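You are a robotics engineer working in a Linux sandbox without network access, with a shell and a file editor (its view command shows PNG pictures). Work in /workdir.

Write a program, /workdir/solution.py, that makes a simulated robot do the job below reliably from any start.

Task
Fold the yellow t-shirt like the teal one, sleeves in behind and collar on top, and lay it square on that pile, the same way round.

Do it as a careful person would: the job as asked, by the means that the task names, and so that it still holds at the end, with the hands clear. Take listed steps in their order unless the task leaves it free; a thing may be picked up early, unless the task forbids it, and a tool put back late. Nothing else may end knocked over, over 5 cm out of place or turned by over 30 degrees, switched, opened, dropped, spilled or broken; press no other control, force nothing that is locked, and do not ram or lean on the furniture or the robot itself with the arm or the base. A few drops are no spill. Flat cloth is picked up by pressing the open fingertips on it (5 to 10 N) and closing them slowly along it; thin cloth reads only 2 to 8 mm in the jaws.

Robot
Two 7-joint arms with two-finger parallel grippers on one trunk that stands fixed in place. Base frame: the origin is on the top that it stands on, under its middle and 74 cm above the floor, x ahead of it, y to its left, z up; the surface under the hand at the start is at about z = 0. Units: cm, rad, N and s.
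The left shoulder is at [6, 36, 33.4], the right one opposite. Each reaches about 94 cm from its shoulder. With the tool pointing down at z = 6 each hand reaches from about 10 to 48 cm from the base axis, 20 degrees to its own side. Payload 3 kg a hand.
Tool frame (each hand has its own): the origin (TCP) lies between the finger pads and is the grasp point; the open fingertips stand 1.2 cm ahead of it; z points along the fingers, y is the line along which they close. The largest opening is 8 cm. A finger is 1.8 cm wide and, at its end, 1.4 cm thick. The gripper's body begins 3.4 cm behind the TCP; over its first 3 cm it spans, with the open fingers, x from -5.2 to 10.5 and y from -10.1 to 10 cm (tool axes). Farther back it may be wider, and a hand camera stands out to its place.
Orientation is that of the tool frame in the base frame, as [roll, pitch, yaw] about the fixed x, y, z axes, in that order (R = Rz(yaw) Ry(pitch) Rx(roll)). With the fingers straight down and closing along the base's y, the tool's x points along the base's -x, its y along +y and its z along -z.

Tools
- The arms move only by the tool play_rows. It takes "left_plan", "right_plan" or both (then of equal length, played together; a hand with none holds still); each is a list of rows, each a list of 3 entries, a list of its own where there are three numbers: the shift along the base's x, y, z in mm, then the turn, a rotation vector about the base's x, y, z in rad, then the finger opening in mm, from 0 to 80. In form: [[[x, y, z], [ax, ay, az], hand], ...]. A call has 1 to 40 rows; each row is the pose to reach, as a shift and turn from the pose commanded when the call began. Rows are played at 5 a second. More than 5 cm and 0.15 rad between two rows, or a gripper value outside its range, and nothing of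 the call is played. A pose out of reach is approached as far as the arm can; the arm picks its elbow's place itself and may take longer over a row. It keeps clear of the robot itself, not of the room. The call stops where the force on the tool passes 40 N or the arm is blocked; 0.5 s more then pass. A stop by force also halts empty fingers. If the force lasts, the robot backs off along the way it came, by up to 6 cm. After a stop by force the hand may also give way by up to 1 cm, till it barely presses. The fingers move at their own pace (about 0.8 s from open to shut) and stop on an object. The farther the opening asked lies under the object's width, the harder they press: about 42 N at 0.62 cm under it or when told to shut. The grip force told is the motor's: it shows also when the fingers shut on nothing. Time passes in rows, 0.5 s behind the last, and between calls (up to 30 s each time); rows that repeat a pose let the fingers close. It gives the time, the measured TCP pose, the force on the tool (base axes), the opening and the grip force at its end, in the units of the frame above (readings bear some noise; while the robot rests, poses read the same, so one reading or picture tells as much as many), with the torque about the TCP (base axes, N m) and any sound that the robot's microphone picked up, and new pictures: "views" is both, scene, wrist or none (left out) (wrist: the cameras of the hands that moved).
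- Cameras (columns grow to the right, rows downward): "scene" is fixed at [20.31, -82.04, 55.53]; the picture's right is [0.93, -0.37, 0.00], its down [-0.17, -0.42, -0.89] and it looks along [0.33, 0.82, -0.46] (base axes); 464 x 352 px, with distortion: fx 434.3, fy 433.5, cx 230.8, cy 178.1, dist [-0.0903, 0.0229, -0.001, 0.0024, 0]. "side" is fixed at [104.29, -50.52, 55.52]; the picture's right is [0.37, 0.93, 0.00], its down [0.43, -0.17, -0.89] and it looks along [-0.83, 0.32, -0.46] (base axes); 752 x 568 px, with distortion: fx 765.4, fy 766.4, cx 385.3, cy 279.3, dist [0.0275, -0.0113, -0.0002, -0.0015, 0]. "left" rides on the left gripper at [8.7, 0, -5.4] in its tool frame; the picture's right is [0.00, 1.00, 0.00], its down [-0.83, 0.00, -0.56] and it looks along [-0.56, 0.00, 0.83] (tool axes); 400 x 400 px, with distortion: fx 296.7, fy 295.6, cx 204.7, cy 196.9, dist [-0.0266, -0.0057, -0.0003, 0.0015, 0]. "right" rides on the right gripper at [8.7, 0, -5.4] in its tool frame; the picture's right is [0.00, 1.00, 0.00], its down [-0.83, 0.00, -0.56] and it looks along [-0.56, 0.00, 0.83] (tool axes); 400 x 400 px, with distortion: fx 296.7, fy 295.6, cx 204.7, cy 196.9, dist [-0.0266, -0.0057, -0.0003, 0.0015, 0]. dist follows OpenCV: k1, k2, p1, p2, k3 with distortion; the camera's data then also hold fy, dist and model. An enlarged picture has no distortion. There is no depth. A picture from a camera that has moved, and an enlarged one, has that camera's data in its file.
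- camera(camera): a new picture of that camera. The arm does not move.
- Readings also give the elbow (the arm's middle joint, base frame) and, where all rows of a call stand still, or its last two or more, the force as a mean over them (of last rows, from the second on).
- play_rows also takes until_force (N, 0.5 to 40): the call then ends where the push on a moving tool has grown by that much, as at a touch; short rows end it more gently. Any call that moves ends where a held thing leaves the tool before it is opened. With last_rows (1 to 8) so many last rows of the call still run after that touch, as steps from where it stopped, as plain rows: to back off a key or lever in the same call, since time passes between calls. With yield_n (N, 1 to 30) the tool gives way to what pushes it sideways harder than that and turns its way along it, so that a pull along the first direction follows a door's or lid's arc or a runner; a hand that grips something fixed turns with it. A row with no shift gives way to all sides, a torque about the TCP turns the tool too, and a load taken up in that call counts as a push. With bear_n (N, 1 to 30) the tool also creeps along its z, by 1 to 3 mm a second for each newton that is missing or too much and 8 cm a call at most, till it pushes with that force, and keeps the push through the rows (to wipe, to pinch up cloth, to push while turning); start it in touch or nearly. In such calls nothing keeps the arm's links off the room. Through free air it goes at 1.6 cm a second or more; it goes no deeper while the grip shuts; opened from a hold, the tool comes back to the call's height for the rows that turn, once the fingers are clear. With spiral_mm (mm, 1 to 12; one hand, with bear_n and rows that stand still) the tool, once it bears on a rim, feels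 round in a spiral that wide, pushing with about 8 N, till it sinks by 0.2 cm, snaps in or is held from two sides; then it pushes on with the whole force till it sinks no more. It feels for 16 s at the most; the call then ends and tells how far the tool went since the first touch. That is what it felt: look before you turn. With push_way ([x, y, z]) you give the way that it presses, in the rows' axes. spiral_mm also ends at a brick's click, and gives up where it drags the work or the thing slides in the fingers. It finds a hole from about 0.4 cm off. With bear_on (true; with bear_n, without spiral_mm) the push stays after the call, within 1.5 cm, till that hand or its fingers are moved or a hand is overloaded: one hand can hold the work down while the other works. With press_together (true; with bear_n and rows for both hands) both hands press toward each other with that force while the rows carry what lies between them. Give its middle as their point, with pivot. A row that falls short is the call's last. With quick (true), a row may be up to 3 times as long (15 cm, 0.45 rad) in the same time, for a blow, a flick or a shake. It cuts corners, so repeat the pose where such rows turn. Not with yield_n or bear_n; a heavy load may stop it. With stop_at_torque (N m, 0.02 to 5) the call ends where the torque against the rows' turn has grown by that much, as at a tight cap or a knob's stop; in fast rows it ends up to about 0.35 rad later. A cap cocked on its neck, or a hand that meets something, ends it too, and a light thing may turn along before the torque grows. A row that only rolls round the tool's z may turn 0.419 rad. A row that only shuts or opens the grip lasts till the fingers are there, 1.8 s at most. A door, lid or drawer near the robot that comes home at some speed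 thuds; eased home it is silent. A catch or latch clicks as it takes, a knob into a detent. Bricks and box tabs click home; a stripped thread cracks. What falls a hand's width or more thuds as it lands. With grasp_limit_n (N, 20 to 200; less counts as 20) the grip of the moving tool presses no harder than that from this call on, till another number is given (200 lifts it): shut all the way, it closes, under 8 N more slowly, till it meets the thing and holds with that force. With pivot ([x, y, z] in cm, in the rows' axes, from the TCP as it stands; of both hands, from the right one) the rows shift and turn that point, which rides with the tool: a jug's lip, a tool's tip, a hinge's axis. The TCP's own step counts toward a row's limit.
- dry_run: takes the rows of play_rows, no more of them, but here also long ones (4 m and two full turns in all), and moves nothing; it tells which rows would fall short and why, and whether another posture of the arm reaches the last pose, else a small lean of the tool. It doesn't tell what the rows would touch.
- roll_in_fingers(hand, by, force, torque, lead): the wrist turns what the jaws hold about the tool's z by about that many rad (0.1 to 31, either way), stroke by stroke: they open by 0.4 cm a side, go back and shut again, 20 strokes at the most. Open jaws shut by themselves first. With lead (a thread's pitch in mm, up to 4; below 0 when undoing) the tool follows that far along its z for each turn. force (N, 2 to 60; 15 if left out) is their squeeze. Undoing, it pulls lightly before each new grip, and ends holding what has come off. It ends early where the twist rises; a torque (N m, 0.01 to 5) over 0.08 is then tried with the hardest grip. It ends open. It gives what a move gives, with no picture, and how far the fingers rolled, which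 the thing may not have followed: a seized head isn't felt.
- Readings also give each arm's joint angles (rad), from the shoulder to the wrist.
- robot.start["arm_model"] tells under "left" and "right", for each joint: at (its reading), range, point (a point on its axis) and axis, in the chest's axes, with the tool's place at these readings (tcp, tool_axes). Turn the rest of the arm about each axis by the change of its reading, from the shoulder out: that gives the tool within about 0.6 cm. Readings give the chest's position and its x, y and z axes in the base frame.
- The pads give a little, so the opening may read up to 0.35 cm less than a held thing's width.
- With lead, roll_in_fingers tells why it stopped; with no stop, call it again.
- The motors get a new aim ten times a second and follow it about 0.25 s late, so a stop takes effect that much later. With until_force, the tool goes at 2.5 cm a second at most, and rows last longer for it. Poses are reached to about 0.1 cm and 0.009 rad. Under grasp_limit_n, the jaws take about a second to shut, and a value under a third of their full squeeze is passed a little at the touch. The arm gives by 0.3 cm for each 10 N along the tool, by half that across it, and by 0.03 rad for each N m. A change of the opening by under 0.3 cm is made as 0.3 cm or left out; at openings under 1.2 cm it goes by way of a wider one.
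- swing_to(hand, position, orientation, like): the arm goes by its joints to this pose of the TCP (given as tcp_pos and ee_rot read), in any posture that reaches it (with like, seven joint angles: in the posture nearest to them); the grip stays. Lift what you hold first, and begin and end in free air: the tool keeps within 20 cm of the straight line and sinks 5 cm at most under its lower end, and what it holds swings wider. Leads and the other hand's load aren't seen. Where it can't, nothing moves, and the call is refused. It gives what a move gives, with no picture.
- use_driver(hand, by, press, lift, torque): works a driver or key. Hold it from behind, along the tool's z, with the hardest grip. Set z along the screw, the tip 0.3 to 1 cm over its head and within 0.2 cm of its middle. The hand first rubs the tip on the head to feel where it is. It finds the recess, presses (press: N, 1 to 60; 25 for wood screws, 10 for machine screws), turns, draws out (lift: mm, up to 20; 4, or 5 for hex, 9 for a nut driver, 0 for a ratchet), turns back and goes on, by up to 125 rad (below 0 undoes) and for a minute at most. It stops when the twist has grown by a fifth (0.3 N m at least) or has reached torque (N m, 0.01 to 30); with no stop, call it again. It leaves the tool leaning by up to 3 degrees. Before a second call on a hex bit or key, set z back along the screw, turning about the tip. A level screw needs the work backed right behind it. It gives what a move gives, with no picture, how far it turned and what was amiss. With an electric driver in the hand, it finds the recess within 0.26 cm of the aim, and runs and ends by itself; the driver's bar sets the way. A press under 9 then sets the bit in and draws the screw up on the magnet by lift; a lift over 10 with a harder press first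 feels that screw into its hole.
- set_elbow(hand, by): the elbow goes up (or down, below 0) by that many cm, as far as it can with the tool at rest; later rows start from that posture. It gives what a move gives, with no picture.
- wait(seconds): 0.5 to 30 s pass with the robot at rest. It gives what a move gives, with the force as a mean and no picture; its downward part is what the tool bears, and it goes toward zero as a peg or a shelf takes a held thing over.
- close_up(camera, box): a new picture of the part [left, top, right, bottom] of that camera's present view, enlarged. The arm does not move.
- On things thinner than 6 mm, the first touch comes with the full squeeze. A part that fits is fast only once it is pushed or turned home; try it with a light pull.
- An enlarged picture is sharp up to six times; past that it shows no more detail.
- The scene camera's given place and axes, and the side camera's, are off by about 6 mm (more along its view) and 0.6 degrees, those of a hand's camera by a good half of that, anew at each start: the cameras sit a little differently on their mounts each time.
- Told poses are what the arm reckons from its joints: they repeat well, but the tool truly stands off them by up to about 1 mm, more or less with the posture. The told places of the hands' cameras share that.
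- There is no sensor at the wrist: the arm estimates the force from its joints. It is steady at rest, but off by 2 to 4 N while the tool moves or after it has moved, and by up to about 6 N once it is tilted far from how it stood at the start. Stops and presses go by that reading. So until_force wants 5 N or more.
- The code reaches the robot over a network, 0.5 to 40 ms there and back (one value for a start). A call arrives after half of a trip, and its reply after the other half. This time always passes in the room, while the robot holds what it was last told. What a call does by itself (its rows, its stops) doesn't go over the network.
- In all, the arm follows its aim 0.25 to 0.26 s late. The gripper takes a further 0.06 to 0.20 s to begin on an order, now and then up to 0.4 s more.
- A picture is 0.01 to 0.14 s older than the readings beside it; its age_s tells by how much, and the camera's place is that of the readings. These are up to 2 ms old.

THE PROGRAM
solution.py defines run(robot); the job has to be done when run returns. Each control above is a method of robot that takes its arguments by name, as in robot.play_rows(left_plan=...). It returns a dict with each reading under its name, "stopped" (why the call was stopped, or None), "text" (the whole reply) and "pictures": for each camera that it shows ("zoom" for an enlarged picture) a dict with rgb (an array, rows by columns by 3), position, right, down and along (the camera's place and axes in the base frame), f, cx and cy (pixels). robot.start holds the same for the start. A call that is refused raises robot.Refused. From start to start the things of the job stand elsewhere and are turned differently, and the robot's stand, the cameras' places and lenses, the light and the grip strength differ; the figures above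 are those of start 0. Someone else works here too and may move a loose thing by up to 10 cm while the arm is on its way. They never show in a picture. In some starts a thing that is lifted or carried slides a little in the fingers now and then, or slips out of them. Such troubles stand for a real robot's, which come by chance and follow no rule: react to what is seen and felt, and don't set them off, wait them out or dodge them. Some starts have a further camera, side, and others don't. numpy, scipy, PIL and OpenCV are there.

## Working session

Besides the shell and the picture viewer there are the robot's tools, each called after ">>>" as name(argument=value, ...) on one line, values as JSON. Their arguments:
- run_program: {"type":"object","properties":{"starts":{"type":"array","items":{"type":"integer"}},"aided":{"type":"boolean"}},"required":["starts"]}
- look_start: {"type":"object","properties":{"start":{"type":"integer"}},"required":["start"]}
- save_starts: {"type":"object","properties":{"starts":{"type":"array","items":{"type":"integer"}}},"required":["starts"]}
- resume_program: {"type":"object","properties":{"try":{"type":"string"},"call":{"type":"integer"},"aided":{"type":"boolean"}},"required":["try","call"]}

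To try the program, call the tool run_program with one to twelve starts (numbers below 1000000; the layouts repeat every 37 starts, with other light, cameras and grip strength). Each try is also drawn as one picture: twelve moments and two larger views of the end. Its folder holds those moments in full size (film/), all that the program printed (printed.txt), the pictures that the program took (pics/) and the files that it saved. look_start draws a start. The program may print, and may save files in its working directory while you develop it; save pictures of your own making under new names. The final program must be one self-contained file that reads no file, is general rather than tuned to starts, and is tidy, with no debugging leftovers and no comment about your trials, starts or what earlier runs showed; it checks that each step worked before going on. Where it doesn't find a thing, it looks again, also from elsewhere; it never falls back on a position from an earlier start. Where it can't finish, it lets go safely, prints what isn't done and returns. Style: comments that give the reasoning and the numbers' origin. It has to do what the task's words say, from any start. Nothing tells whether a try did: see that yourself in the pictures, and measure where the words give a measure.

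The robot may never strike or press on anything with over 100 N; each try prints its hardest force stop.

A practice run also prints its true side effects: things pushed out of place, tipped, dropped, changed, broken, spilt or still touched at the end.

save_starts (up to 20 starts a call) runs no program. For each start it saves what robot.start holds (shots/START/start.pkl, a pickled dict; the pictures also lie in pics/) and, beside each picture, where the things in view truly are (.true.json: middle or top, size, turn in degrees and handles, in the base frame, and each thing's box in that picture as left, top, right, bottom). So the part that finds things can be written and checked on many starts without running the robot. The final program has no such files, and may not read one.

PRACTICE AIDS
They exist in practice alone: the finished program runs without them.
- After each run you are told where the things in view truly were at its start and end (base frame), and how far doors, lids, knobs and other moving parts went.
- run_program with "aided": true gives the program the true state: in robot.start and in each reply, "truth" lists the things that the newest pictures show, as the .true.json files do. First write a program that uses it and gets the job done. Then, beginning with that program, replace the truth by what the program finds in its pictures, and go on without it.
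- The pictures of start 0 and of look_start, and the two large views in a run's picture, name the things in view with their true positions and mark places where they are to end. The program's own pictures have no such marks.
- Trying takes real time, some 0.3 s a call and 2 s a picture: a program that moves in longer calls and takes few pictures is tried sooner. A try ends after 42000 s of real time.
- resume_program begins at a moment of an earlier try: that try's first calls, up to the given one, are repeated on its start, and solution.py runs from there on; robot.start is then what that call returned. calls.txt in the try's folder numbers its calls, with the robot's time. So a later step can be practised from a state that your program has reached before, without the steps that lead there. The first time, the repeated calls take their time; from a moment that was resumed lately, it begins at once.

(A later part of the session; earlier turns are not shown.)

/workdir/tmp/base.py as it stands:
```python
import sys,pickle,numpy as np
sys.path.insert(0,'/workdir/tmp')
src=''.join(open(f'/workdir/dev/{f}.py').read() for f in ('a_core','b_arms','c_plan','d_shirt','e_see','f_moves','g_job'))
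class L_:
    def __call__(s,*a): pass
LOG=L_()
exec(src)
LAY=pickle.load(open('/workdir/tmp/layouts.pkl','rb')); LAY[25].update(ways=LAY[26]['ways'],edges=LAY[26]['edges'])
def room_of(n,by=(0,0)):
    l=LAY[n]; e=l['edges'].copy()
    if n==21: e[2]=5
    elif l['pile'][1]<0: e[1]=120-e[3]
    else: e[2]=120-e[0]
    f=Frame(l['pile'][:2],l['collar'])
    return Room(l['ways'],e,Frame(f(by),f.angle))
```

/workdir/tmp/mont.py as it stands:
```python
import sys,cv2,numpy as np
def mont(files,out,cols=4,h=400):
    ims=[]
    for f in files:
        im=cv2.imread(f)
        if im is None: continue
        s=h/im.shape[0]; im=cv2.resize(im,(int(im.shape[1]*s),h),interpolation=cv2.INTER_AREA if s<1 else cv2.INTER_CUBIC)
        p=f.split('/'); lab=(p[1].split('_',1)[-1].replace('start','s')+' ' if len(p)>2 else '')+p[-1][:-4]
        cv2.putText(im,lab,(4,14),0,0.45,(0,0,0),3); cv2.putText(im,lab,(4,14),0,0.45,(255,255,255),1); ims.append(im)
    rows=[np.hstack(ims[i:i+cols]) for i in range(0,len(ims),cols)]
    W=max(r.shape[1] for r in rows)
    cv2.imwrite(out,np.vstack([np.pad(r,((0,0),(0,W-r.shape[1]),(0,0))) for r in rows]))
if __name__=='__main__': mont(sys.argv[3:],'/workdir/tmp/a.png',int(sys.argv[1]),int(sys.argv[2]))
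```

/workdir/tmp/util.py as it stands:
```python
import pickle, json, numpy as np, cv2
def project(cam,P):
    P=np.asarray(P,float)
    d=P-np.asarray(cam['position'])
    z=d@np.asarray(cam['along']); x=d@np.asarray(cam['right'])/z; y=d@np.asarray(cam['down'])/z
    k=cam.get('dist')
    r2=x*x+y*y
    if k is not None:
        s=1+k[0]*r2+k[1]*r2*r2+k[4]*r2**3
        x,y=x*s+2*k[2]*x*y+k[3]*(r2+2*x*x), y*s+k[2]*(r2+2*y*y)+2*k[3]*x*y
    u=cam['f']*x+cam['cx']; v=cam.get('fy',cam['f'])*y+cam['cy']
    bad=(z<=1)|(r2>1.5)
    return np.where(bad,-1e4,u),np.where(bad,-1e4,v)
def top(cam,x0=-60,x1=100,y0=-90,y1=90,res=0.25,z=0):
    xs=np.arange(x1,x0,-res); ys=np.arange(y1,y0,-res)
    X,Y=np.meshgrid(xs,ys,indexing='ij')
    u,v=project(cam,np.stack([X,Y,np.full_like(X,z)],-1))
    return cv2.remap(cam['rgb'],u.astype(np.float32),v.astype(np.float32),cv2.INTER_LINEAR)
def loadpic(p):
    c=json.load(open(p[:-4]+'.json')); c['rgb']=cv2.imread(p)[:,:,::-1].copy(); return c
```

```bash
cd /workdir; for d in runs/033_start*; do echo "== $d layout $(( ${d##*start} % 37 ))"; awk '/^m[0-9]+ t=/{t=$2} /^(CONE|END LAY|SIDE|TRANSFER|SETBACK|END |FAILED|REPINCH|HOME|PUSH |PILE|LIFT)/{print t, $0}' $d/log.txt | cut -c1-110; done
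```

```text
== runs/033_start372 layout 2
t=41.5 PUSH left [-30.0, -0.0] lean 0.0 yaw 1.57 at [10.15, -0.0]
t=58.4 CONE [32.6, 37.29] lobe 0 0
t=107.2 SETBACK an arm fell short 
t=164.3 END LAY hem [39.13, 16.5] 330 drag 11
t=201.2 SIDE berth [46.0, 20.0] 320 -1 drag 4 last True
t=246.8 REPINCH ['right'] [0.21]
t=275.6 PUSH left [12.13, -0.35] lean 0.0 yaw 1.57 at [-10.15, 0.0]
t=304.1 TRANSFER
t=319.2 HOME [-18.22, -0.16] -1.04 0.79
t=327.6 PUSH left [18.22, 0.49] lean 0.53 yaw 1.57 at [-10.7, -1.21]
t=338.0 HOME [-0.61, -1.03] -5.47 0.69
t=338.0 END done
== runs/033_start378 layout 8
t=41.7 PUSH left [-33.0, -0.0] lean 0.0 yaw 1.57 at [10.15, -0.0]
t=58.9 CONE [31.93, 46.7] lobe 0 0
t=120.5 END LAY shoulders [36.47, 17.29] 140 drag 11
t=153.8 END LAY hem [36.77, 20.64] 220 drag 11
t=195.9 CONE [44.22, 44.94] hem 0
t=216.5 SETBACK the cloth slipped out of the fingers 
t=223.4 CONE [47.95, 4.72] lobe 2 0
t=290.8 END LAY hem [41.13, 18.5] 330 drag 11
t=322.6 REPINCH ['left', 'right'] [0.0, 0.29]
t=331.2 SIDE berth [50.0, 12.0] 50 1 drag 4 last True
t=334.2 SETBACK stopped in row 11 (left hand): the arm was blocked (arm near the other arm); the commanded pos
t=379.7 CONE [42.5, 8.98] cuff -1
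t=434.1 CONE [47.71, 26.53] lobe 1 0
t=487.3 END capped
== runs/033_start381 layout 11
t=5.4 CONE [49.75, -30.5] lobe 0 0
t=84.2 END LAY shoulders [41.73, -15.0] 330 drag 7
t=118.6 SIDE berth [42.0, -6.0] 140 1 drag 4 last True
t=194.2 PUSH right [0.0, 18.0] lean 0.53 yaw -3.14 at [-0.66, -12.69]
t=218.9 TRANSFER
t=234.7 HOME [-1.0, 18.4] 6.39 0.5
t=237.3 PUSH right [-1.06, -18.4] lean 0.45 yaw 0.0 at [0.06, 12.69]
t=245.6 HOME [-0.74, 0.68] 3.48 0.51
t=245.6 END done
== runs/033_start382 layout 12
t=4.8 CONE [54.75, -40.75] lobe 0 0
t=96.2 END LAY shoulders [41.53, -19.29] 320 drag 7
t=134.4 END LAY hem [36.77, -20.64] 140 drag 11
t=177.4 REPINCH ['left'] [0.09]
t=186.2 SIDE berth [42.0, -10.0] 130 1 drag 4 last True
t=218.1 LIFT again
t=261.9 PUSH right [0.0, 18.0] lean 0.0 yaw 0.0 at [-0.0, -12.15]
t=289.3 TRANSFER
t=310.6 HOME [0.83, 17.75] 3.05 0.53
t=313.3 PUSH right [-1.77, -17.68] lean 0.45 yaw 0.0 at [0.03, 12.69]
t=321.8 HOME [1.43, -0.44] 3.36 0.55
t=321.8 END done
== runs/033_start388 layout 18
t=5.3 CONE [43.75, -25.75] lobe 0 0
t=96.5 END LAY shoulders [41.73, -15.0] 330 drag 7
t=132.0 SIDE berth [44.0, -6.0] 140 1 drag 4 last True
t=208.5 PUSH right [0.0, 15.0] lean 0.53 yaw -3.14 at [-0.66, -12.69]
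t=232.8 TRANSFER
t=254.1 HOME [-1.36, 15.36] 8.33 0.67
t=256.7 PUSH right [-0.88, -15.39] lean 0.45 yaw 0.0 at [0.08, 12.68]
t=264.7 HOME [-0.95, 0.91] 12.41 0.69
t=264.7 END done
== runs/033_start390 layout 20
t=4.8 CONE [54.75, -35.25] lobe 0 0
t=93.7 END LAY shoulders [43.73, -17.0] 330 drag 11
t=128.6 SIDE berth [44.0, -6.0] 140 1 drag 4 last True
t=200.1 PUSH right [-0.0, 18.0] lean 0.53 yaw -3.14 at [-0.66, -12.69]
t=229.5 TRANSFER
t=246.0 HOME [-2.47, 17.81] 10.34 0.48
t=248.6 PUSH right [-0.77, -17.96] lean 0.45 yaw 0.0 at [0.1, 12.68]
t=257.3 HOME [-1.96, 0.13] 9.38 0.5
t=257.3 END done
== runs/033_start391 layout 21
t=5.4 CONE [19.5, 24.0] lobe 0 0
t=94.8 END LAY shoulders [38.68, -15.88] 290 drag 11
t=127.7 SIDE berth [38.0, -14.0] 330 1 drag 4 last True
t=223.6 TRANSFER
t=239.1 HOME [-0.2, -0.27] 0.32 0.89
t=239.1 END done
== runs/033_start392 layout 22
t=4.7 CONE [56.25, -31.0] lobe 0 0
t=88.8 END LAY hem [35.06, -9.66] 340 drag 7
t=130.8 SIDE berth [44.0, -6.0] 140 1 drag 4 last True
t=187.8 REPINCH ['right'] [0.24]
t=216.1 PUSH right [-0.0, 15.0] lean 0.53 yaw -3.14 at [-0.66, -12.69]
t=241.4 TRANSFER
t=258.1 HOME [-2.33, 14.58] 10.61 0.74
t=260.6 PUSH right [-0.4, -14.76] lean 0.45 yaw 0.0 at [0.1, 12.68]
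t=269.0 HOME [-1.79, 0.08] 9.43 0.75
t=269.0 END done
== runs/033_start394 layout 24
t=5.3 CONE [46.0, -26.75] lobe 0 0
t=76.2 CONE [38.69, -39.5] lobe 1 0
t=138.4 END LAY hem [37.06, -11.66] 340 drag 7
t=182.4 SIDE berth [44.0, -6.0] 140 1 drag 4 last True
t=263.6 PUSH right [0.0, 18.0] lean 0.53 yaw -3.14 at [-0.66, -12.69]
t=290.6 TRANSFER
t=312.3 HOME [-1.46, 18.11] 7.86 0.64
t=315.2 PUSH right [-1.03, -18.14] lean 0.45 yaw 0.0 at [0.07, 12.68]
t=324.0 HOME [-1.37, 0.57] 11.05 0.6
t=324.0 END done
== runs/033_start395 layout 25
t=5.3 CONE [56.75, -37.0] lobe 0 0
t=96.0 END LAY shoulders [43.73, -17.0] 330 drag 11
t=133.4 SIDE berth [42.0, -6.0] 140 1 drag 4 last True
t=194.5 REPINCH ['right'] [0.18]
t=223.9 PUSH right [0.0, 12.0] lean 0.0 yaw 0.0 at [-0.0, -12.15]
t=250.7 TRANSFER
t=273.0 HOME [0.75, 11.93] 2.58 0.45
t=275.6 PUSH right [-1.28, -11.88] lean 0.45 yaw 0.0 at [0.02, 12.69]
t=283.4 HOME [1.15, 0.08] 2.64 0.42
t=283.4 END done
== runs/033_start401 layout 31
t=5.5 CONE [41.75, -33.0] lobe 0 0
t=96.8 END LAY hem [31.13, -13.5] 330 drag 7
t=134.7 SIDE berth [38.0, -8.0] 140 1 drag 4 last True
t=176.0 CONE [54.96, -14.53] hem 0
t=234.8 END LAY shoulders [41.53, -19.29] 320 drag 7
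t=250.5 CONE [20.06, -13.63] hem 0
t=298.9 CONE [44.36, -13.58] hem 0
t=360.4 END LAY hem [36.77, -20.64] 140 drag 11
t=380.1 CONE [63.52, -24.89] lobe 0 0
t=433.4 END capped
== runs/033_start404 layout 34
t=41.8 PUSH left [-33.0, -0.0] lean 0.0 yaw 1.57 at [10.15, 0.0]
t=60.0 CONE [35.86, 43.47] lobe 0 0
t=126.5 END LAY hem [36.77, 20.64] 220 drag 11
t=161.1 SIDE berth [48.0, 30.0] 320 -1 drag 9 last True
t=210.6 REPINCH ['left', 'right'] [0.22, 0.22]
t=236.3 PUSH left [18.12, 0.1] lean 0.0 yaw 1.57 at [-10.15, -0.0]
t=263.5 TRANSFER
t=285.0 HOME [-14.67, -0.06] -1.75 0.48
t=287.5 PUSH left [14.66, 0.5] lean 0.45 yaw 1.57 at [-10.69, -0.02]
t=295.5 HOME [0.09, -0.03] -1.4 0.46
t=295.5 END done
```

```bash
cd /workdir; ls runs/033_start388 runs/033_start388/film | head -40; python tmp/mont.py 4 330 $(for s in 388 391 392 390 404 372 382 394 395 381; do ls runs/033_start$s/pics/*zoom*.png | head -1; done); python tmp/t120.py runs/033_start{388,391,392,390,404,372,382,394,395,381} | cut -c1-220; grep -h LANDED runs/033_start*/log.txt | sed 's/.*off/off/' | cut -c1-170
```

```text
runs/033_start388:
calls.txt
film
film.png
log.txt
pics
printed.txt
solution.py

runs/033_start388/film:
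00_0s.png
01_36s.png
02_50s.png
03_75s.png
04_87s.png
05_113s.png
06_126s.png
07_155s.png
08_177s.png
09_208s.png
10_233s.png
11_265s.png
runs/033_start388 est [0.3 0.1] 0.9 [6.2 6.2 5.  6.3] 4.3
runs/033_start391 est [ 0.1 -0.2] 1.9 [4.9 4.6 5.3 6.7] 4.3
runs/033_start392 est [ 0.5 -0.7] 1.3 [6.4 4.9 5.  6.5] 4.3
runs/033_start390 est [-0.1 -0.4] 0.5 [6.2 5.  3.7 6. ] 4.3
runs/033_start404 est [0.4 0.5] 1.6 [4.  5.9 6.3 6.7] 4.2
runs/033_start372 est [-0.  -0.1] 1.6 [3.7 5.5 5.5 6. ] 5.0
runs/033_start382 est [ 0.4 -0.7] 2.6 [6.7 5.2 4.1 7.1] 4.3
runs/033_start394 est [ 0.  -0.2] 0.9 [5.8 4.4 5.4 6.1] 4.3
runs/033_start395 est [ 0.1 -0.4] 0.9 [5.9 4.9 5.2 6.8] 4.3
runs/033_start381 est [-0.  0.] 0.5 [6.5 5.9 4.6 6.5] 4.3
off 1.27 size [20.89, 21.7] jut 1.1 faults [0.51, 0.79, 0.73, 0.21, 0.38, 0.42, 0.35]
off 1.27 size [20.89, 21.7] jut 1.1 faults [0.51, 0.79, 0.73, 0.21, 0.38, 0.42, 0.35]
off 1.4 size [20.62, 21.62] jut 0.78 faults [0.56, 0.69, 0.52, 0.21, 0.35, 0.42, 0.34]
off 1.4 size [20.62, 21.62] jut 0.78 faults [0.56, 0.69, 0.52, 0.21, 0.35, 0.42, 0.34]
off 1.25 size [18.65, 23.48] jut 0.64 faults [0.5, 0.23, 0.43, 0.27, 0.03, 0.28, 0.25]
off 1.25 size [18.65, 23.48] jut 0.64 faults [0.5, 0.23, 0.43, 0.27, 0.03, 0.28, 0.25]
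off 1.28 size [18.84, 23.56] jut 0.63 faults [0.51, 0.26, 0.42, 0.2, 0.02, 0.28, 0.24]
off 1.28 size [18.84, 23.56] jut 0.63 faults [0.51, 0.26, 0.42, 0.2, 0.02, 0.28, 0.24]
off 0.6 size [19.25, 23.9] jut 0.8 faults [0.24, 0.4, 0.53, 0.23, 0.53, 0.19, 0.1]
off 0.6 size [19.25, 23.9] jut 0.8 faults [0.24, 0.4, 0.53, 0.23, 0.53, 0.19, 0.1]
off 0.63 size [19.44, 23.93] jut 0.74 faults [0.25, 0.41, 0.49, 0.2, 0.55, 0.19, 0.09]
off 0.63 size [19.44, 23.93] jut 0.74 faults [0.25, 0.41, 0.49, 0.2, 0.55, 0.19, 0.09]
off 1.23 size [20.57, 22.67] jut 0.88 faults [0.49, 0.67, 0.59, 0.18, 0.31, 0.03, 0.6]
off 1.23 size [20.57, 22.67] jut 0.88 faults [0.49, 0.67, 0.59, 0.18, 0.31, 0.03, 0.6]
off 1.24 size [20.63, 22.62] jut 0.8 faults [0.5, 0.69, 0.54, 0.21, 0.33, 0.03, 0.58]
off 1.24 size [20.63, 22.62] jut 0.8 faults [0.5, 0.69, 0.54, 0.21, 0.33, 0.03, 0.58]
off 1.2 size [19.75, 23.42] jut 0.56 faults [0.48, 0.34, 0.37, 0.29, 0.1, 0.13, 0.03]
off 1.2 size [19.75, 23.42] jut 0.56 faults [0.48, 0.34, 0.37, 0.29, 0.1, 0.13, 0.03]
off 1.26 size [19.94, 23.58] jut 0.69 faults [0.5, 0.42, 0.46, 0.3, 0.15, 0.13, 0.08]
off 1.26 size [19.94, 23.58] jut 0.69 faults [0.5, 0.42, 0.46, 0.3, 0.15, 0.13, 0.08]
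off 1.72 size [21.13, 23.57] jut 1.1 faults [0.69, 0.89, 0.73, 0.22, 0.56, 0.55, 0.47]
off 1.72 size [21.13, 23.57] jut 1.1 faults [0.69, 0.89, 0.73, 0.22, 0.56, 0.55, 0.47]
off 1.72 size [21.13, 23.57] jut 1.1 faults [0.69, 0.89, 0.73, 0.22, 0.56, 0.55, 0.47]
off 0.74 size [19.25, 21.69] jut 0.77 faults [0.3, 0.48, 0.51, 0.24, 0.74, 0.24, 0.13]
off 0.74 size [19.25, 21.69] jut 0.77 faults [0.3, 0.48, 0.51, 0.24, 0.74, 0.24, 0.13]
off 0.77 size [19.28, 21.74] jut 0.89 faults [0.31, 0.46, 0.6, 0.23, 0.75, 0.24, 0.11]
off 0.77 size [19.28, 21.74] jut 0.89 faults [0.31, 0.46, 0.6, 0.23, 0.75, 0.24, 0.11]
off 1.59 size [18.97, 22.32] jut 0.54 faults [0.64, 0.23, 0.36, 0.36, 0.55, 0.17, 0.36]
off 1.59 size [18.97, 22.32] jut 0.54 faults [0.64, 0.23, 0.36, 0.36, 0.55, 0.17, 0.36]
off 1.5 size [19.09, 22.47] jut 0.74 faults [0.6, 0.17, 0.5, 0.4, 0.58, 0.17, 0.41]
off 1.5 size [19.09, 22.47] jut 0.74 faults [0.6, 0.17, 0.5, 0.4, 0.58, 0.17, 0.41]
off 1.12 size [18.22, 22.82] jut 0.48 faults [0.45, 0.27, 0.32, 0.29, 0.16, 0.03, 0.15]
off 1.12 size [18.22, 22.82] jut 0.48 faults [0.45, 0.27, 0.32, 0.29, 0.16, 0.03, 0.15]
off 1.05 size [18.26, 23.06] jut 0.39 faults [0.42, 0.26, 0.26, 0.23, 0.08, 0.03, 0.16]
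off 1.05 size [18.26, 23.06] jut 0.39 faults [0.42, 0.26, 0.26, 0.23, 0.08, 0.03, 0.16]
off 1.21 size [19.31, 22.92] jut 0.62 faults [0.48, 0.16, 0.41, 0.22, 0.13, 0.14, 0.22]
off 1.21 size [19.31, 22.92] jut 0.62 faults [0.48, 0.16, 0.41, 0.22, 0.13, 0.14, 0.22]
off 1.15 size [19.26, 23.07] jut 0.62 faults [0.46, 0.14, 0.41, 0.16, 0.13, 0.14, 0.27]
off 1.15 size [19.26, 23.07] jut 0.62 faults [0.46, 0.14, 0.41, 0.16, 0.13, 0.14, 0.27]
```

View /workdir/tmp/a.png

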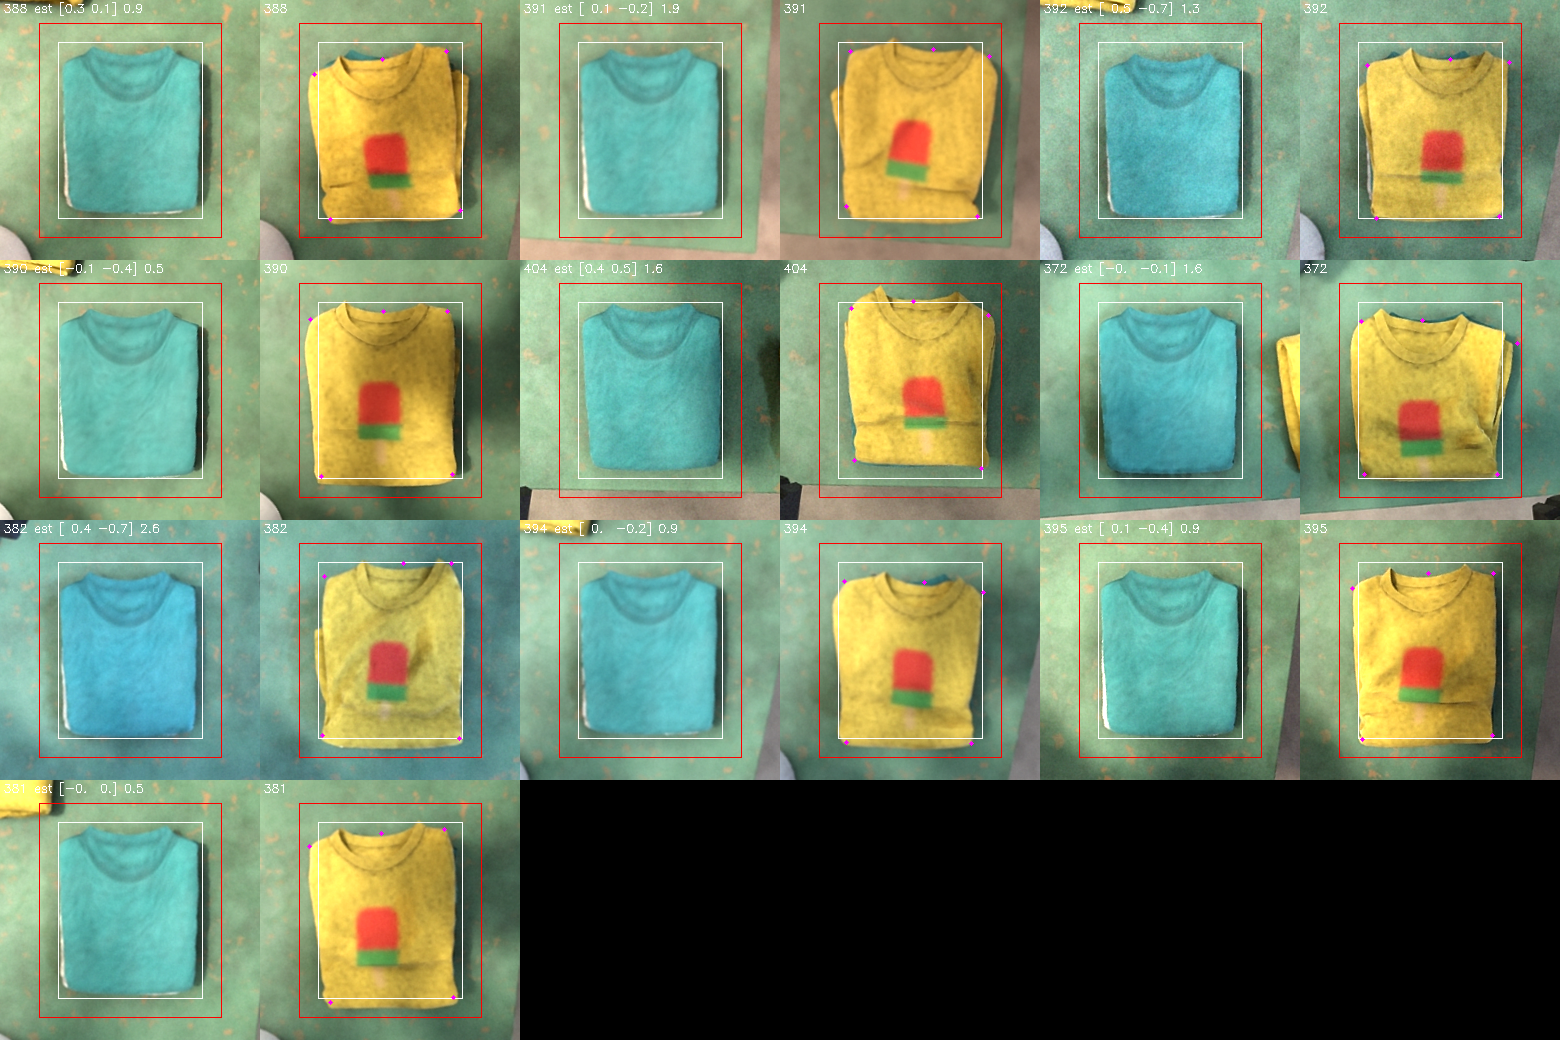

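```bash
cd /workdir; HALF=36 python tmp/watch.py 'LOOK (open|side)' 5 300 runs/033_start401 runs/033_start378; grep -vE '^(m[0-9]+ |     \||   dry|sites|   still|LOOK .* (TRUTH|TEAL|PICS)|WATCH)' runs/033_start401/log.txt | cut -c1-230 | head -120
```

```text
SURVEY PICS 005
SURVEY TRUTH [[30.7, -26.7, 0.2], [38.2, -32.0, 0.2], [42.2, -32.4, 0.1], [28.4, -20.3, 0.1]] neck [46.0, -20.1, 0.2] open 0.21 top 7.3 corners [[42.1, -34.2, 1.1], [49.1, -21.3, 0.7], [31.2, -16.1, 3.8], [24.8, -23.5, 1.3]]
gains [0.92, 0.97, 1.0] [0.9, 0.97, 1.0]
room 0.15 [34.0, 24.0, 35.0, 73.0] [23.77, -48.99] 52
docks [(4.5, [-0.0, 21.0]), (4.6, [0.0, 24.0]), (5.0, [-0.0, 18.0]), (5.3, [-0.0, 27.0])]
waiting [0.0, 0.0] 8.72
tops [] corners [(1.07, [33.8, -15.0]), (1.19, [24.4, -21.7]), (1.24, [42.4, -35.0]), (1.75, [48.7, -20.3])]
NoWay lay_on_side
NoWay lay_by_hem
NoWay lay_by_shoulders
CONE [41.75, -33.0] lobe 0 0
plan cost 0.62 extra 0.59 tries 0 swings 1
plan cost 0.66 extra 0.62 tries 0 swings 1
WIDE [29.86, -32.44] 220 -1 sleeve hand right laycost 0.0
stretch lacking 0.04
area 1039 print 0.0
tops [] corners [(0.33, [62.0, -25.4]), (0.33, [41.1, -1.0]), (1.48, [13.3, -14.2])]
NoWay lay_on_side
  limit hem 3.4 2.39
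plan cost 2.39 extra 0.95 tries 0 swings 1
END LAY hem [31.13, -13.5] 330 drag 7
stretch lacking -0.05
   swing refused right [30.8, -27.8, 48.8, 1.5, -0.0, -0.2]
area 1357 print 41.06
tops [(0.22, 1), (0.45, -1)] corners [(0.28, [3.8, -16.5]), (0.3, [17.9, 12.3]), (0.7, [45.1, 6.1]), (0.72, [28.3, -38.2])]
   flat? [3.82, -16.45] 0.1 -0.15 -2.3 0.04
  side 1.0 flaw 0.11 chord 35.84 inside 1.22
   flat? [17.95, 12.26] 0.09 -0.18 -2.0 0.01
  side -1.0 flaw 0.11 chord 35.22 inside 1.17
   flat? [17.95, 12.26] 0.67 -6.73 -4.35 -0.57
plan cost 5.15 extra 3.81 tries 1 swings 1
SIDE berth [38.0, -8.0] 140 1 drag 4 last True
area 1007 print 0.0
half-laid flaw 0.5 worst 1.43 near [-1.1, -1.2, -1.1, -0.9, -0.8, -0.6, -0.5, -0.5, -0.5, -0.5, -0.3, -0.4] bottom [1.2, 1.1, 1.2, 1.1, 1.1, 0.9, 0.7] far [-1.4, -1.1, -0.7, -0.4, -0.4, -0.3, -0.4]
plan cost 0.74 extra 0.0 tries 2 swings 1
area 657 print 0.0
strip collar 0.44 [-0.06, 0.59] 0.06 edges [[7.1, 8.3, 8.1, 8.3, 8.2, 8.4, 8.5, 8.5, 8.4, 8.4, 8.2, 8.3], [7.4, 8.7, 7.8, 8.2, 8.4, 8.3, 8.3, 8.2, 8.6, 8.6, 8.7, 8.5]] bottom [-39.78, -42.12]
tops [] corners [(0.38, [56.7, -14.4]), (0.88, [27.7, 11.9]), (0.9, [18.2, -1.1]), (1.59, [48.3, -27.5])]
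CONE [54.96, -14.53] hem 0
plan cost 0.63 extra 0.6 tries 0 swings 1
plan cost 0.71 extra 0.66 tries 0 swings 1
WIDE [29.86, -32.44] 220 -1 sleeve hand right laycost 0.0
stretch lacking 2.97
area 947 print 23.38
tops [(0.12, -1)] corners [(0.71, [38.2, -50.4]), (0.78, [44.6, -3.4]), (1.51, [14.1, -15.6])]
NoWay lay_on_side
NoWay lay_by_hem
  shoulders [array([11.]), array([-11.])] up True
  limit shoulders 4.46 3.1
plan cost 3.1 extra 3.01 tries 0 swings 1
END LAY shoulders [41.53, -19.29] 320 drag 7
area 1168 print 38.12
tops [] corners [(0.3, [18.3, -13.7]), (0.43, [34.9, 6.2]), (1.18, [33.5, -37.7]), (1.81, [51.6, -40.7])]
   flat? [18.34, -13.68] 0.28 3.03 -2.45 0.2
   flat? [18.34, -13.68] 0.49 1.02 -3.12 0.17
   flat? [18.34, -13.68] 0.49 0.97 -3.12 0.17
   flat? [34.89, 6.17] 0.28 2.35 -0.88 0.15
  side -1.0 flaw 0.52 chord 36.48 inside 1.13
NoWay lay_on_side
NoWay lay_by_hem
NoWay lay_by_shoulders
CONE [20.06, -13.63] hem 0
plan cost 0.64 extra 0.6 tries 0 swings 1
plan cost 0.83 extra 0.62 tries 0 swings 1
WIDE [27.86, -32.44] 220 -1 sleeve hand right laycost 0.0
stretch lacking 0.1
area 854 print 0.0
tops [] corners [(0.48, [45.3, -12.3]), (0.73, [42.3, -52.0]), (0.99, [51.7, -47.6]), (1.63, [11.1, -14.0])]
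NoWay lay_on_side
NoWay lay_by_hem
NoWay lay_by_shoulders
CONE [44.36, -13.58] hem 0
plan cost 0.63 extra 0.6 tries 0 swings 1
plan cost 0.79 extra 0.64 tries 0 swings 1
WIDE [27.86, -32.44] 220 -1 sleeve hand right laycost 0.0
stretch lacking 12.59
area 643 print 2.38
tops [] corners [(0.55, [15.9, -20.9]), (1.15, [45.3, -5.4]), (1.55, [41.4, -49.2]), (2.11, [45.7, -40.2])]
NoWay lay_on_side
  limit hem 4.4 1.31
plan cost 1.31 extra 0.81 tries 0 swings 1
END LAY hem [36.77, -20.64] 140 drag 11
stretch lacking 0.03
area 757 print 0.0
tops [] corners [(0.67, [46.8, -49.5]), (1.49, [16.5, -22.4]), (1.64, [66.0, -24.4]), (1.68, [14.1, -29.9])]
NoWay lay_on_side
NoWay lay_by_hem
NoWay lay_by_shoulders
CONE [63.52, -24.89] lobe 0 0
plan cost 0.64 extra 0.59 tries 0 swings 1
plan cost 0.68 extra 0.63 tries 0 swings 1
WIDE [29.86, -32.44] 220 -1 sleeve hand right laycost 0.0
stretch lacking 0.01
area 1013 print 36.56
END capped
```

View /workdir/tmp/a.png

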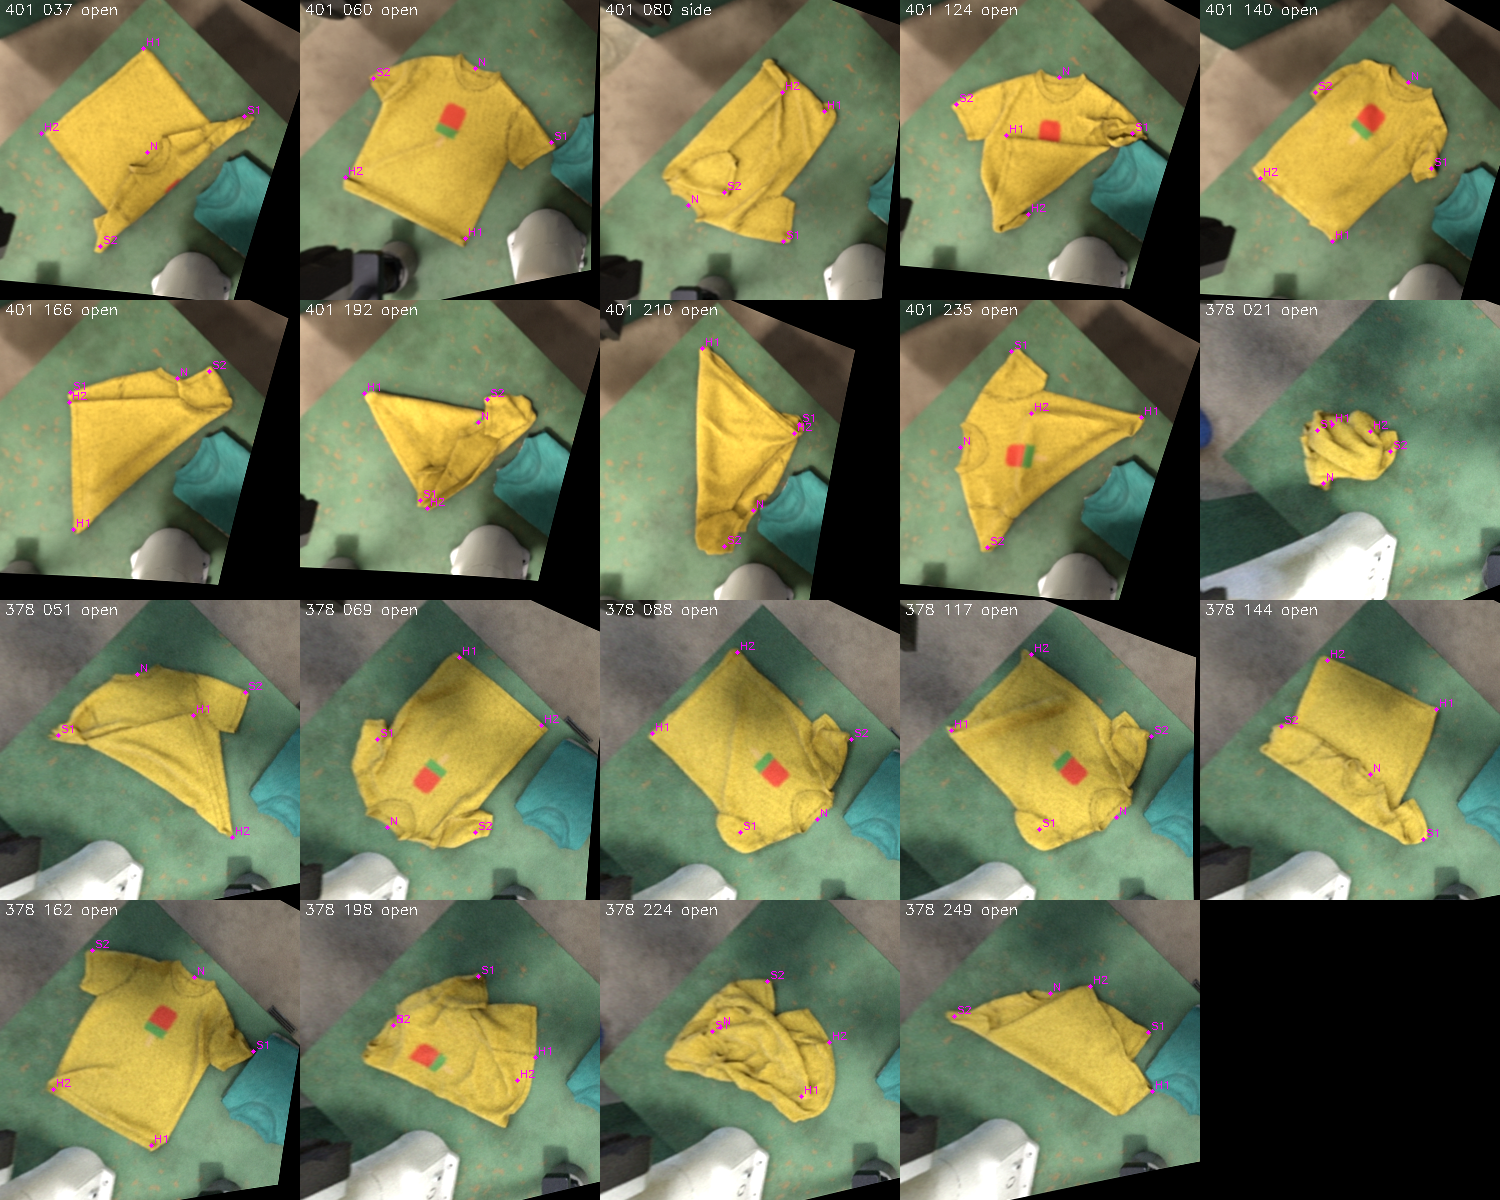

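```bash
cd /workdir; grep -vE '^(m[0-9]+ |     \||   dry|   still|LOOK .* (TRUTH|TEAL|PICS)|WATCH|PUSHED)' runs/033_start378/log.txt | cut -c1-200 | sed -n 3,125p; grep -n -B14 -A8 'SETBACK stopped in row 11' runs/033_start378/log.txt | cut -c1-420
```

```text
gains [0.96, 1.0, 0.99] [1.0, 1.0, 0.98]
room 0.1 [67.0, 29.0, 39.0, 40.0] [46.51, 14.2] 142
docks [(0.2, [0.0, 0.0]), (0.9, [-3.0, 0.0]), (0.9, [3.0, -0.0]), (1.0, [-6.0, -0.0])]
sites side left [12.6, 12.9, 15.1]
sites side right [10.1, 10.4, 10.7]
sites hem left [9.2, 9.8, 11.0]
sites hem right [3.4, 3.8, 4.6]
sites shoulders left [5.6, 50.1, 50.5]
sites shoulders right [5.8, 7.4, 8.2]
sites wide left [521.6, 521.6, 521.6]
sites wide right [521.4, 521.5, 521.5]
waiting [0.0, 0.0] 39.12
docks [(1.2, [0.0, 0.0]), (1.7, [-3.0, 0.0]), (1.7, [-6.0, -0.0]), (1.7, [-9.0, 0.0])]
sites side left [9.5, 9.8, 10.0]
sites side right [4.8, 5.0, 5.0]
sites hem left [2.1, 2.4, 2.7]
sites hem right [1.2, 1.2, 1.3]
sites shoulders left [2.4, 2.4, 2.7]
sites shoulders right [3.0, 3.4, 3.9]
sites wide left [0.5, 0.5, 0.5]
sites wide right [0.9, 1.0, 1.0]
waiting [-33.0, -0.0] 9.0
docks [(0.5, [0.0, 0.0]), (1.0, [9.0, -0.0]), (1.0, [3.0, -0.0]), (1.1, [6.0, 0.0])]
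sites side left [9.9, 10.1, 10.2]
sites side right [8.5, 8.8, 9.0]
sites hem left [3.5, 4.0, 5.1]
sites hem right [2.2, 2.6, 2.9]
sites shoulders left [1.8, 1.9, 2.2]
sites shoulders right [4.0, 5.6, 5.7]
sites wide left [2.5, 2.6, 2.6]
sites wide right [2.0, 2.0, 2.1]
waiting [15.0, 0.0] 14.69
plan cost 0.0 extra 0.0 tries 0 swings 1
PUSH left [-33.0, -0.0] lean 0.0 yaw 1.57 at [10.15, -0.0]
   pile 0.14 ([-0.2, -1.3], np.float64(3.5))
area 286 print 0.0
tops [] corners [(1.11, [21.5, 29.4]), (1.21, [30.2, 24.6]), (1.39, [34.1, 48.0]), (1.49, [19.0, 46.0])]
NoWay lay_on_side
NoWay lay_by_hem
NoWay lay_by_shoulders
CONE [31.93, 46.7] lobe 0 0
sites cone left [0.1, 0.1, 0.1]
sites cone right [0.1, 0.1, 0.1]
plan cost 0.67 extra 0.49 tries 0 swings 1
plan cost 0.64 extra 0.58 tries 0 swings 1
WIDE [26.37, 26.64] 150 1 sleeve hand left laycost 0.0
stretch lacking 0.13
area 955 print 0.0
tops [(0.17, 1)] corners [(0.63, [49.1, 0.2]), (1.06, [38.2, 47.8]), (1.99, [15.2, 4.7])]
NoWay lay_on_side
NoWay lay_by_hem
  shoulders [array([11.]), array([-11.])] up False
  limit shoulders 4.55 2.48
plan cost 2.48 extra 2.26 tries 0 swings 1
END LAY shoulders [36.47, 17.29] 140 drag 11
area 1272 print 37.69
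tops [] corners [(0.3, [43.3, -7.3]), (0.35, [61.6, 15.0]), (1.33, [18.3, 5.5]), (1.55, [44.6, 35.6])]
   flat? [43.28, -7.31] 0.44 2.29 1.66 0.07
   flat? [43.28, -7.31] 0.48 2.58 0.04 0.03
   flat? [43.28, -7.31] 0.72 -3.29 -0.24 -0.24
   flat? [61.59, 14.97] 0.36 -7.27 -2.13 0.44
   flat? [61.59, 14.97] 0.39 2.37 1.07 0.0
   flat? [61.59, 14.97] 0.41 2.1 1.13 0.04
NoWay lay_on_side
  limit hem 10.15 2.24
plan cost 2.24 extra 1.8 tries 0 swings 1
END LAY hem [36.77, 20.64] 220 drag 11
stretch lacking 1.92
area 1293 print 39.12
tops [] corners [(0.24, [44.2, 46.8]), (0.31, [65.1, 26.2]), (1.01, [15.3, 25.0]), (1.04, [43.5, -2.0])]
   flat? [44.23, 46.81] 0.37 2.12 0.92 -0.08
   flat? [44.23, 46.81] 0.37 1.89 0.98 -0.06
   flat? [65.08, 26.24] 0.37 -0.13 0.76 -0.1
   flat? [65.08, 26.24] 0.39 0.09 0.84 -0.06
  side -1.0 flaw 0.4 chord 36.72 inside 1.23
   clash ['left'] stop 1
   clash ['left'] stop 1
   clash ['left'] stop 1
   clash ['left'] stop 1
   clash ['left'] stop 1
   clash ['left'] stop 1
   clash ['left'] stop 1
   clash ['left'] stop 1
   clash ['left'] stop 1
   clash ['left'] stop 1
   clash ['left'] stop 1
   clash ['left'] stop 1
   clash ['left'] stop 1
   clash ['left'] stop 1
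   clash ['left'] stop 1
   clash ['left'] stop 1
   clash ['left'] stop 1
   clash ['left'] stop 1
   clash ['left'] stop 1
   clash ['left'] stop 1
   clash ['left'] stop 1
   clash ['left'] stop 1
   clash ['left'] stop 1
   clash ['left'] stop 1
   clash ['left'] stop 1
   clash ['left'] stop 1
   clash ['left'] stop 1
   clash ['left'] stop 1
   clash ['left'] stop 1
   clash ['left'] stop 1
   clash ['left'] stop 1
   clash ['left'] stop 1
   clash ['left'] stop 1
   clash ['left'] stop 1
   clash ['left'] stop 1
   clash ['left'] stop 1
   clash ['left'] stop 1
   clash ['left'] stop 1
   clash ['left'] stop 1
   clash ['left'] stop 1
   clash ['left'] stop 1
   clash ['left'] stop 1
   clash ['left'] stop 1
   clash ['left'] stop 1
   clash ['left'] stop 1
   clash ['left'] stop 1
   clash ['left'] stop 1
   clash ['left'] stop 1
316-m107 t=313.1 real=4511 rows=swing l:[63.6, 18.6, 25.3, -2.7, -0.1, -0.1] F[0.3, 0.8, 0.8] w7.97 e1 q[0.2,0.3,0.1,1.9,0.1,1.1,-2.4]  
317-m108 t=316.6 real=4519 rows=swing r:[26.5, 28.3, 17.7, -0.0, -0.3, 0.0] F[-0.6, 0.2, 0.4] w7.99 e2 q[1.0,0.6,0.2,1.6,0.2,1.1,1.1]  
318-plan cost 15.23 extra 12.4 tries 0 swings 1
319-m109 t=318.5 real=4526 rows=7 l:[58.1, 17.9, 10.4, -2.7, -0.1, -0.1] F[-0.3, 0.5, -0.6] w5.47 e0 q[0.2,0.4,0.1,2.1,0.1,0.7,-2.4] r:[28.2, 35.2, 10.2, -0.0, -0.3, 0.0] F[-1.1, 0.3, 1.4] w5.5 e1 q[1.1,1.0,0.2,1.1,0.2,1.1,1.1]  
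320-   still 0.0 0.0
321-   still 0.0 0.0
322-m110 t=319.9 real=4537 rows=4 l:[57.1, 17.3, 1.7, -2.7, -0.1, -0.1] F[-0.2, 0.8, -0.6] w2.97 e1 q[0.2,0.6,0.1,2.1,0.1,0.5,-2.4] r:[25.6, 35.2, 1.8, -0.0, -0.3, 0.0] F[-2.5, -0.6, 1.8] w4.2 e1 q[1.1,1.1,0.2,1.1,0.2,1.0,1.1]  
323-m111 t=322.6 real=4584 rows=4 l:[57.2, 17.4, 1.6, -2.7, -0.1, -0.1] F[-1.2, 1.2, 6.6] w0.0 e1 q[0.2,0.6,0.1,2.1,0.1,0.5,-2.4] r:[25.6, 35.4, 1.6, -0.0, -0.3, 0.0] F[-1.9, 0.0, 8.3] w0.29 e1 q[1.1,1.1,0.2,1.1,0.2,1.0,1.1] {'bear_n': 8, 'push_way': [0, 0, -1]} 
324-REPINCH ['left', 'right'] [0.0, 0.29]
325-m112 t=324.0 real=4601 rows=2 l:[57.4, 17.5, 3.7, -2.7, -0.1, -0.1] F[-0.7, 0.5, -0.5] w3.0 e1 q[0.2,0.6,0.1,2.2,0.1,0.5,-2.4] r:[26.3, 35.2, 3.6, -0.0, -0.3, -0.0] F[-2.1, 0.0, 1.4] w4.19 e1 q[1.1,1.1,0.2,1.2,0.2,1.0,1.1]  
326-m113 t=325.1 real=4611 rows=3 l:[56.4, 17.8, 1.7, -2.7, -0.1, -0.1] F[-0.2, 0.3, 0.4] w3.0 e1 q[0.2,0.6,0.1,2.2,0.1,0.5,-2.4] r:[26.7, 34.7, 1.8, -0.0, -0.3, -0.0] F[-2.1, 0.0, 1.6] w4.19 e1 q[1.1,1.1,0.2,1.2,0.2,1.0,1.1]  
327-m114 t=331.2 real=4736 rows=4 l:[56.5, 17.7, 1.6, -2.7, -0.1, -0.1] F[-1.7, 0.6, 8.7] w0.29 e1 q[0.2,0.6,0.1,2.2,0.1,0.5,-2.4] r:[26.8, 34.6, 1.7, -0.0, -0.3, 0.0] F[-1.1, -1.8, 7.9] w0.41 e1 q[1.1,1.1,0.2,1.2,0.2,1.0,1.1] {'bear_n': 8, 'push_way': [0, 0, -1]} 
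328-SIDE berth [50.0, 12.0] 50 1 drag 4 last True
329-m115 t=334.2 real=4848 rows=23 l:[54.6, 24.7, 25.7, -2.3, 0.0, 0.1] F[-1.5, -0.5, -1.5] w0.28 ERR30.1 e0 q[0.2,-0.0,0.0,2.3,-0.1,0.9,-2.0] r:[21.3, 31.0, 25.7, 0.3, -0.1, 0.3] F[-0.3, 0.2, 0.8] w0.39 ERR18.0 e2 q[1.1,0.4,0.2,1.9,0.1,0.6,0.9]  stopped in row 11 (left hand): the arm was blocked (arm near the other arm); the commanded pose is now the measured one
330:SETBACK stopped in row 11 (left hand): the arm was blocked (arm near the other arm); the commanded pose is now the measured one 
331-m116 t=335.3 real=4888 rows=1 r:[21.4, 30.9, 25.6, 0.3, -0.1, 0.3] F[-1.3, 0.8, 1.1] w3.19 e2 q[1.1,0.4,0.2,1.9,0.1,0.6,0.9]  
332-m117 t=336.7 real=4930 rows=2 r:[21.8, 29.0, 31.8, 0.3, -0.1, 0.3] F[-0.7, -0.4, 0.7] w7.99 ERR1.4 e2 q[1.1,0.3,0.3,1.9,0.1,0.7,0.9]  
333-     | right hand out of reach, approached as far as the arm can: row 2 (row 2: the arm would meet the other arm; short by 1.4 cm and 0.0 rad)
334-m118 t=337.4 real=4948 rows=1 r:[21.8, 28.9, 31.9, 0.3, -0.1, 0.3] F[-0.6, 0.1, 0.2] w7.99 ERR2.6 e1 q[1.1,0.2,0.3,1.9,0.1,0.7,0.9]  
335-     | right hand out of reach, approached as far as the arm can: row 1 (row 1: the arm would meet the other arm; short by 2.6 cm and 0.0 rad)
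336-m119 t=338.2 real=4966 rows=1 r:[21.8, 28.9, 31.9, 0.3, -0.1, 0.3] F[-0.6, 0.1, 0.3] w7.99 ERR2.7 e1 q[1.1,0.2,0.3,1.9,0.1,0.7,0.9]  
337-     | right hand out of reach, approached as far as the arm can: row 1 (row 1: the arm would meet the other arm; short by 2.6 cm and 0.0 rad)
338-m120 t=338.9 real=4987 rows=1 r:[21.8, 28.9, 31.9, 0.3, -0.1, 0.3] F[-0.6, 0.1, 0.2] w7.99 ERR2.7 e1 q[1.1,0.2,0.3,1.9,0.1,0.7,0.9]  
```

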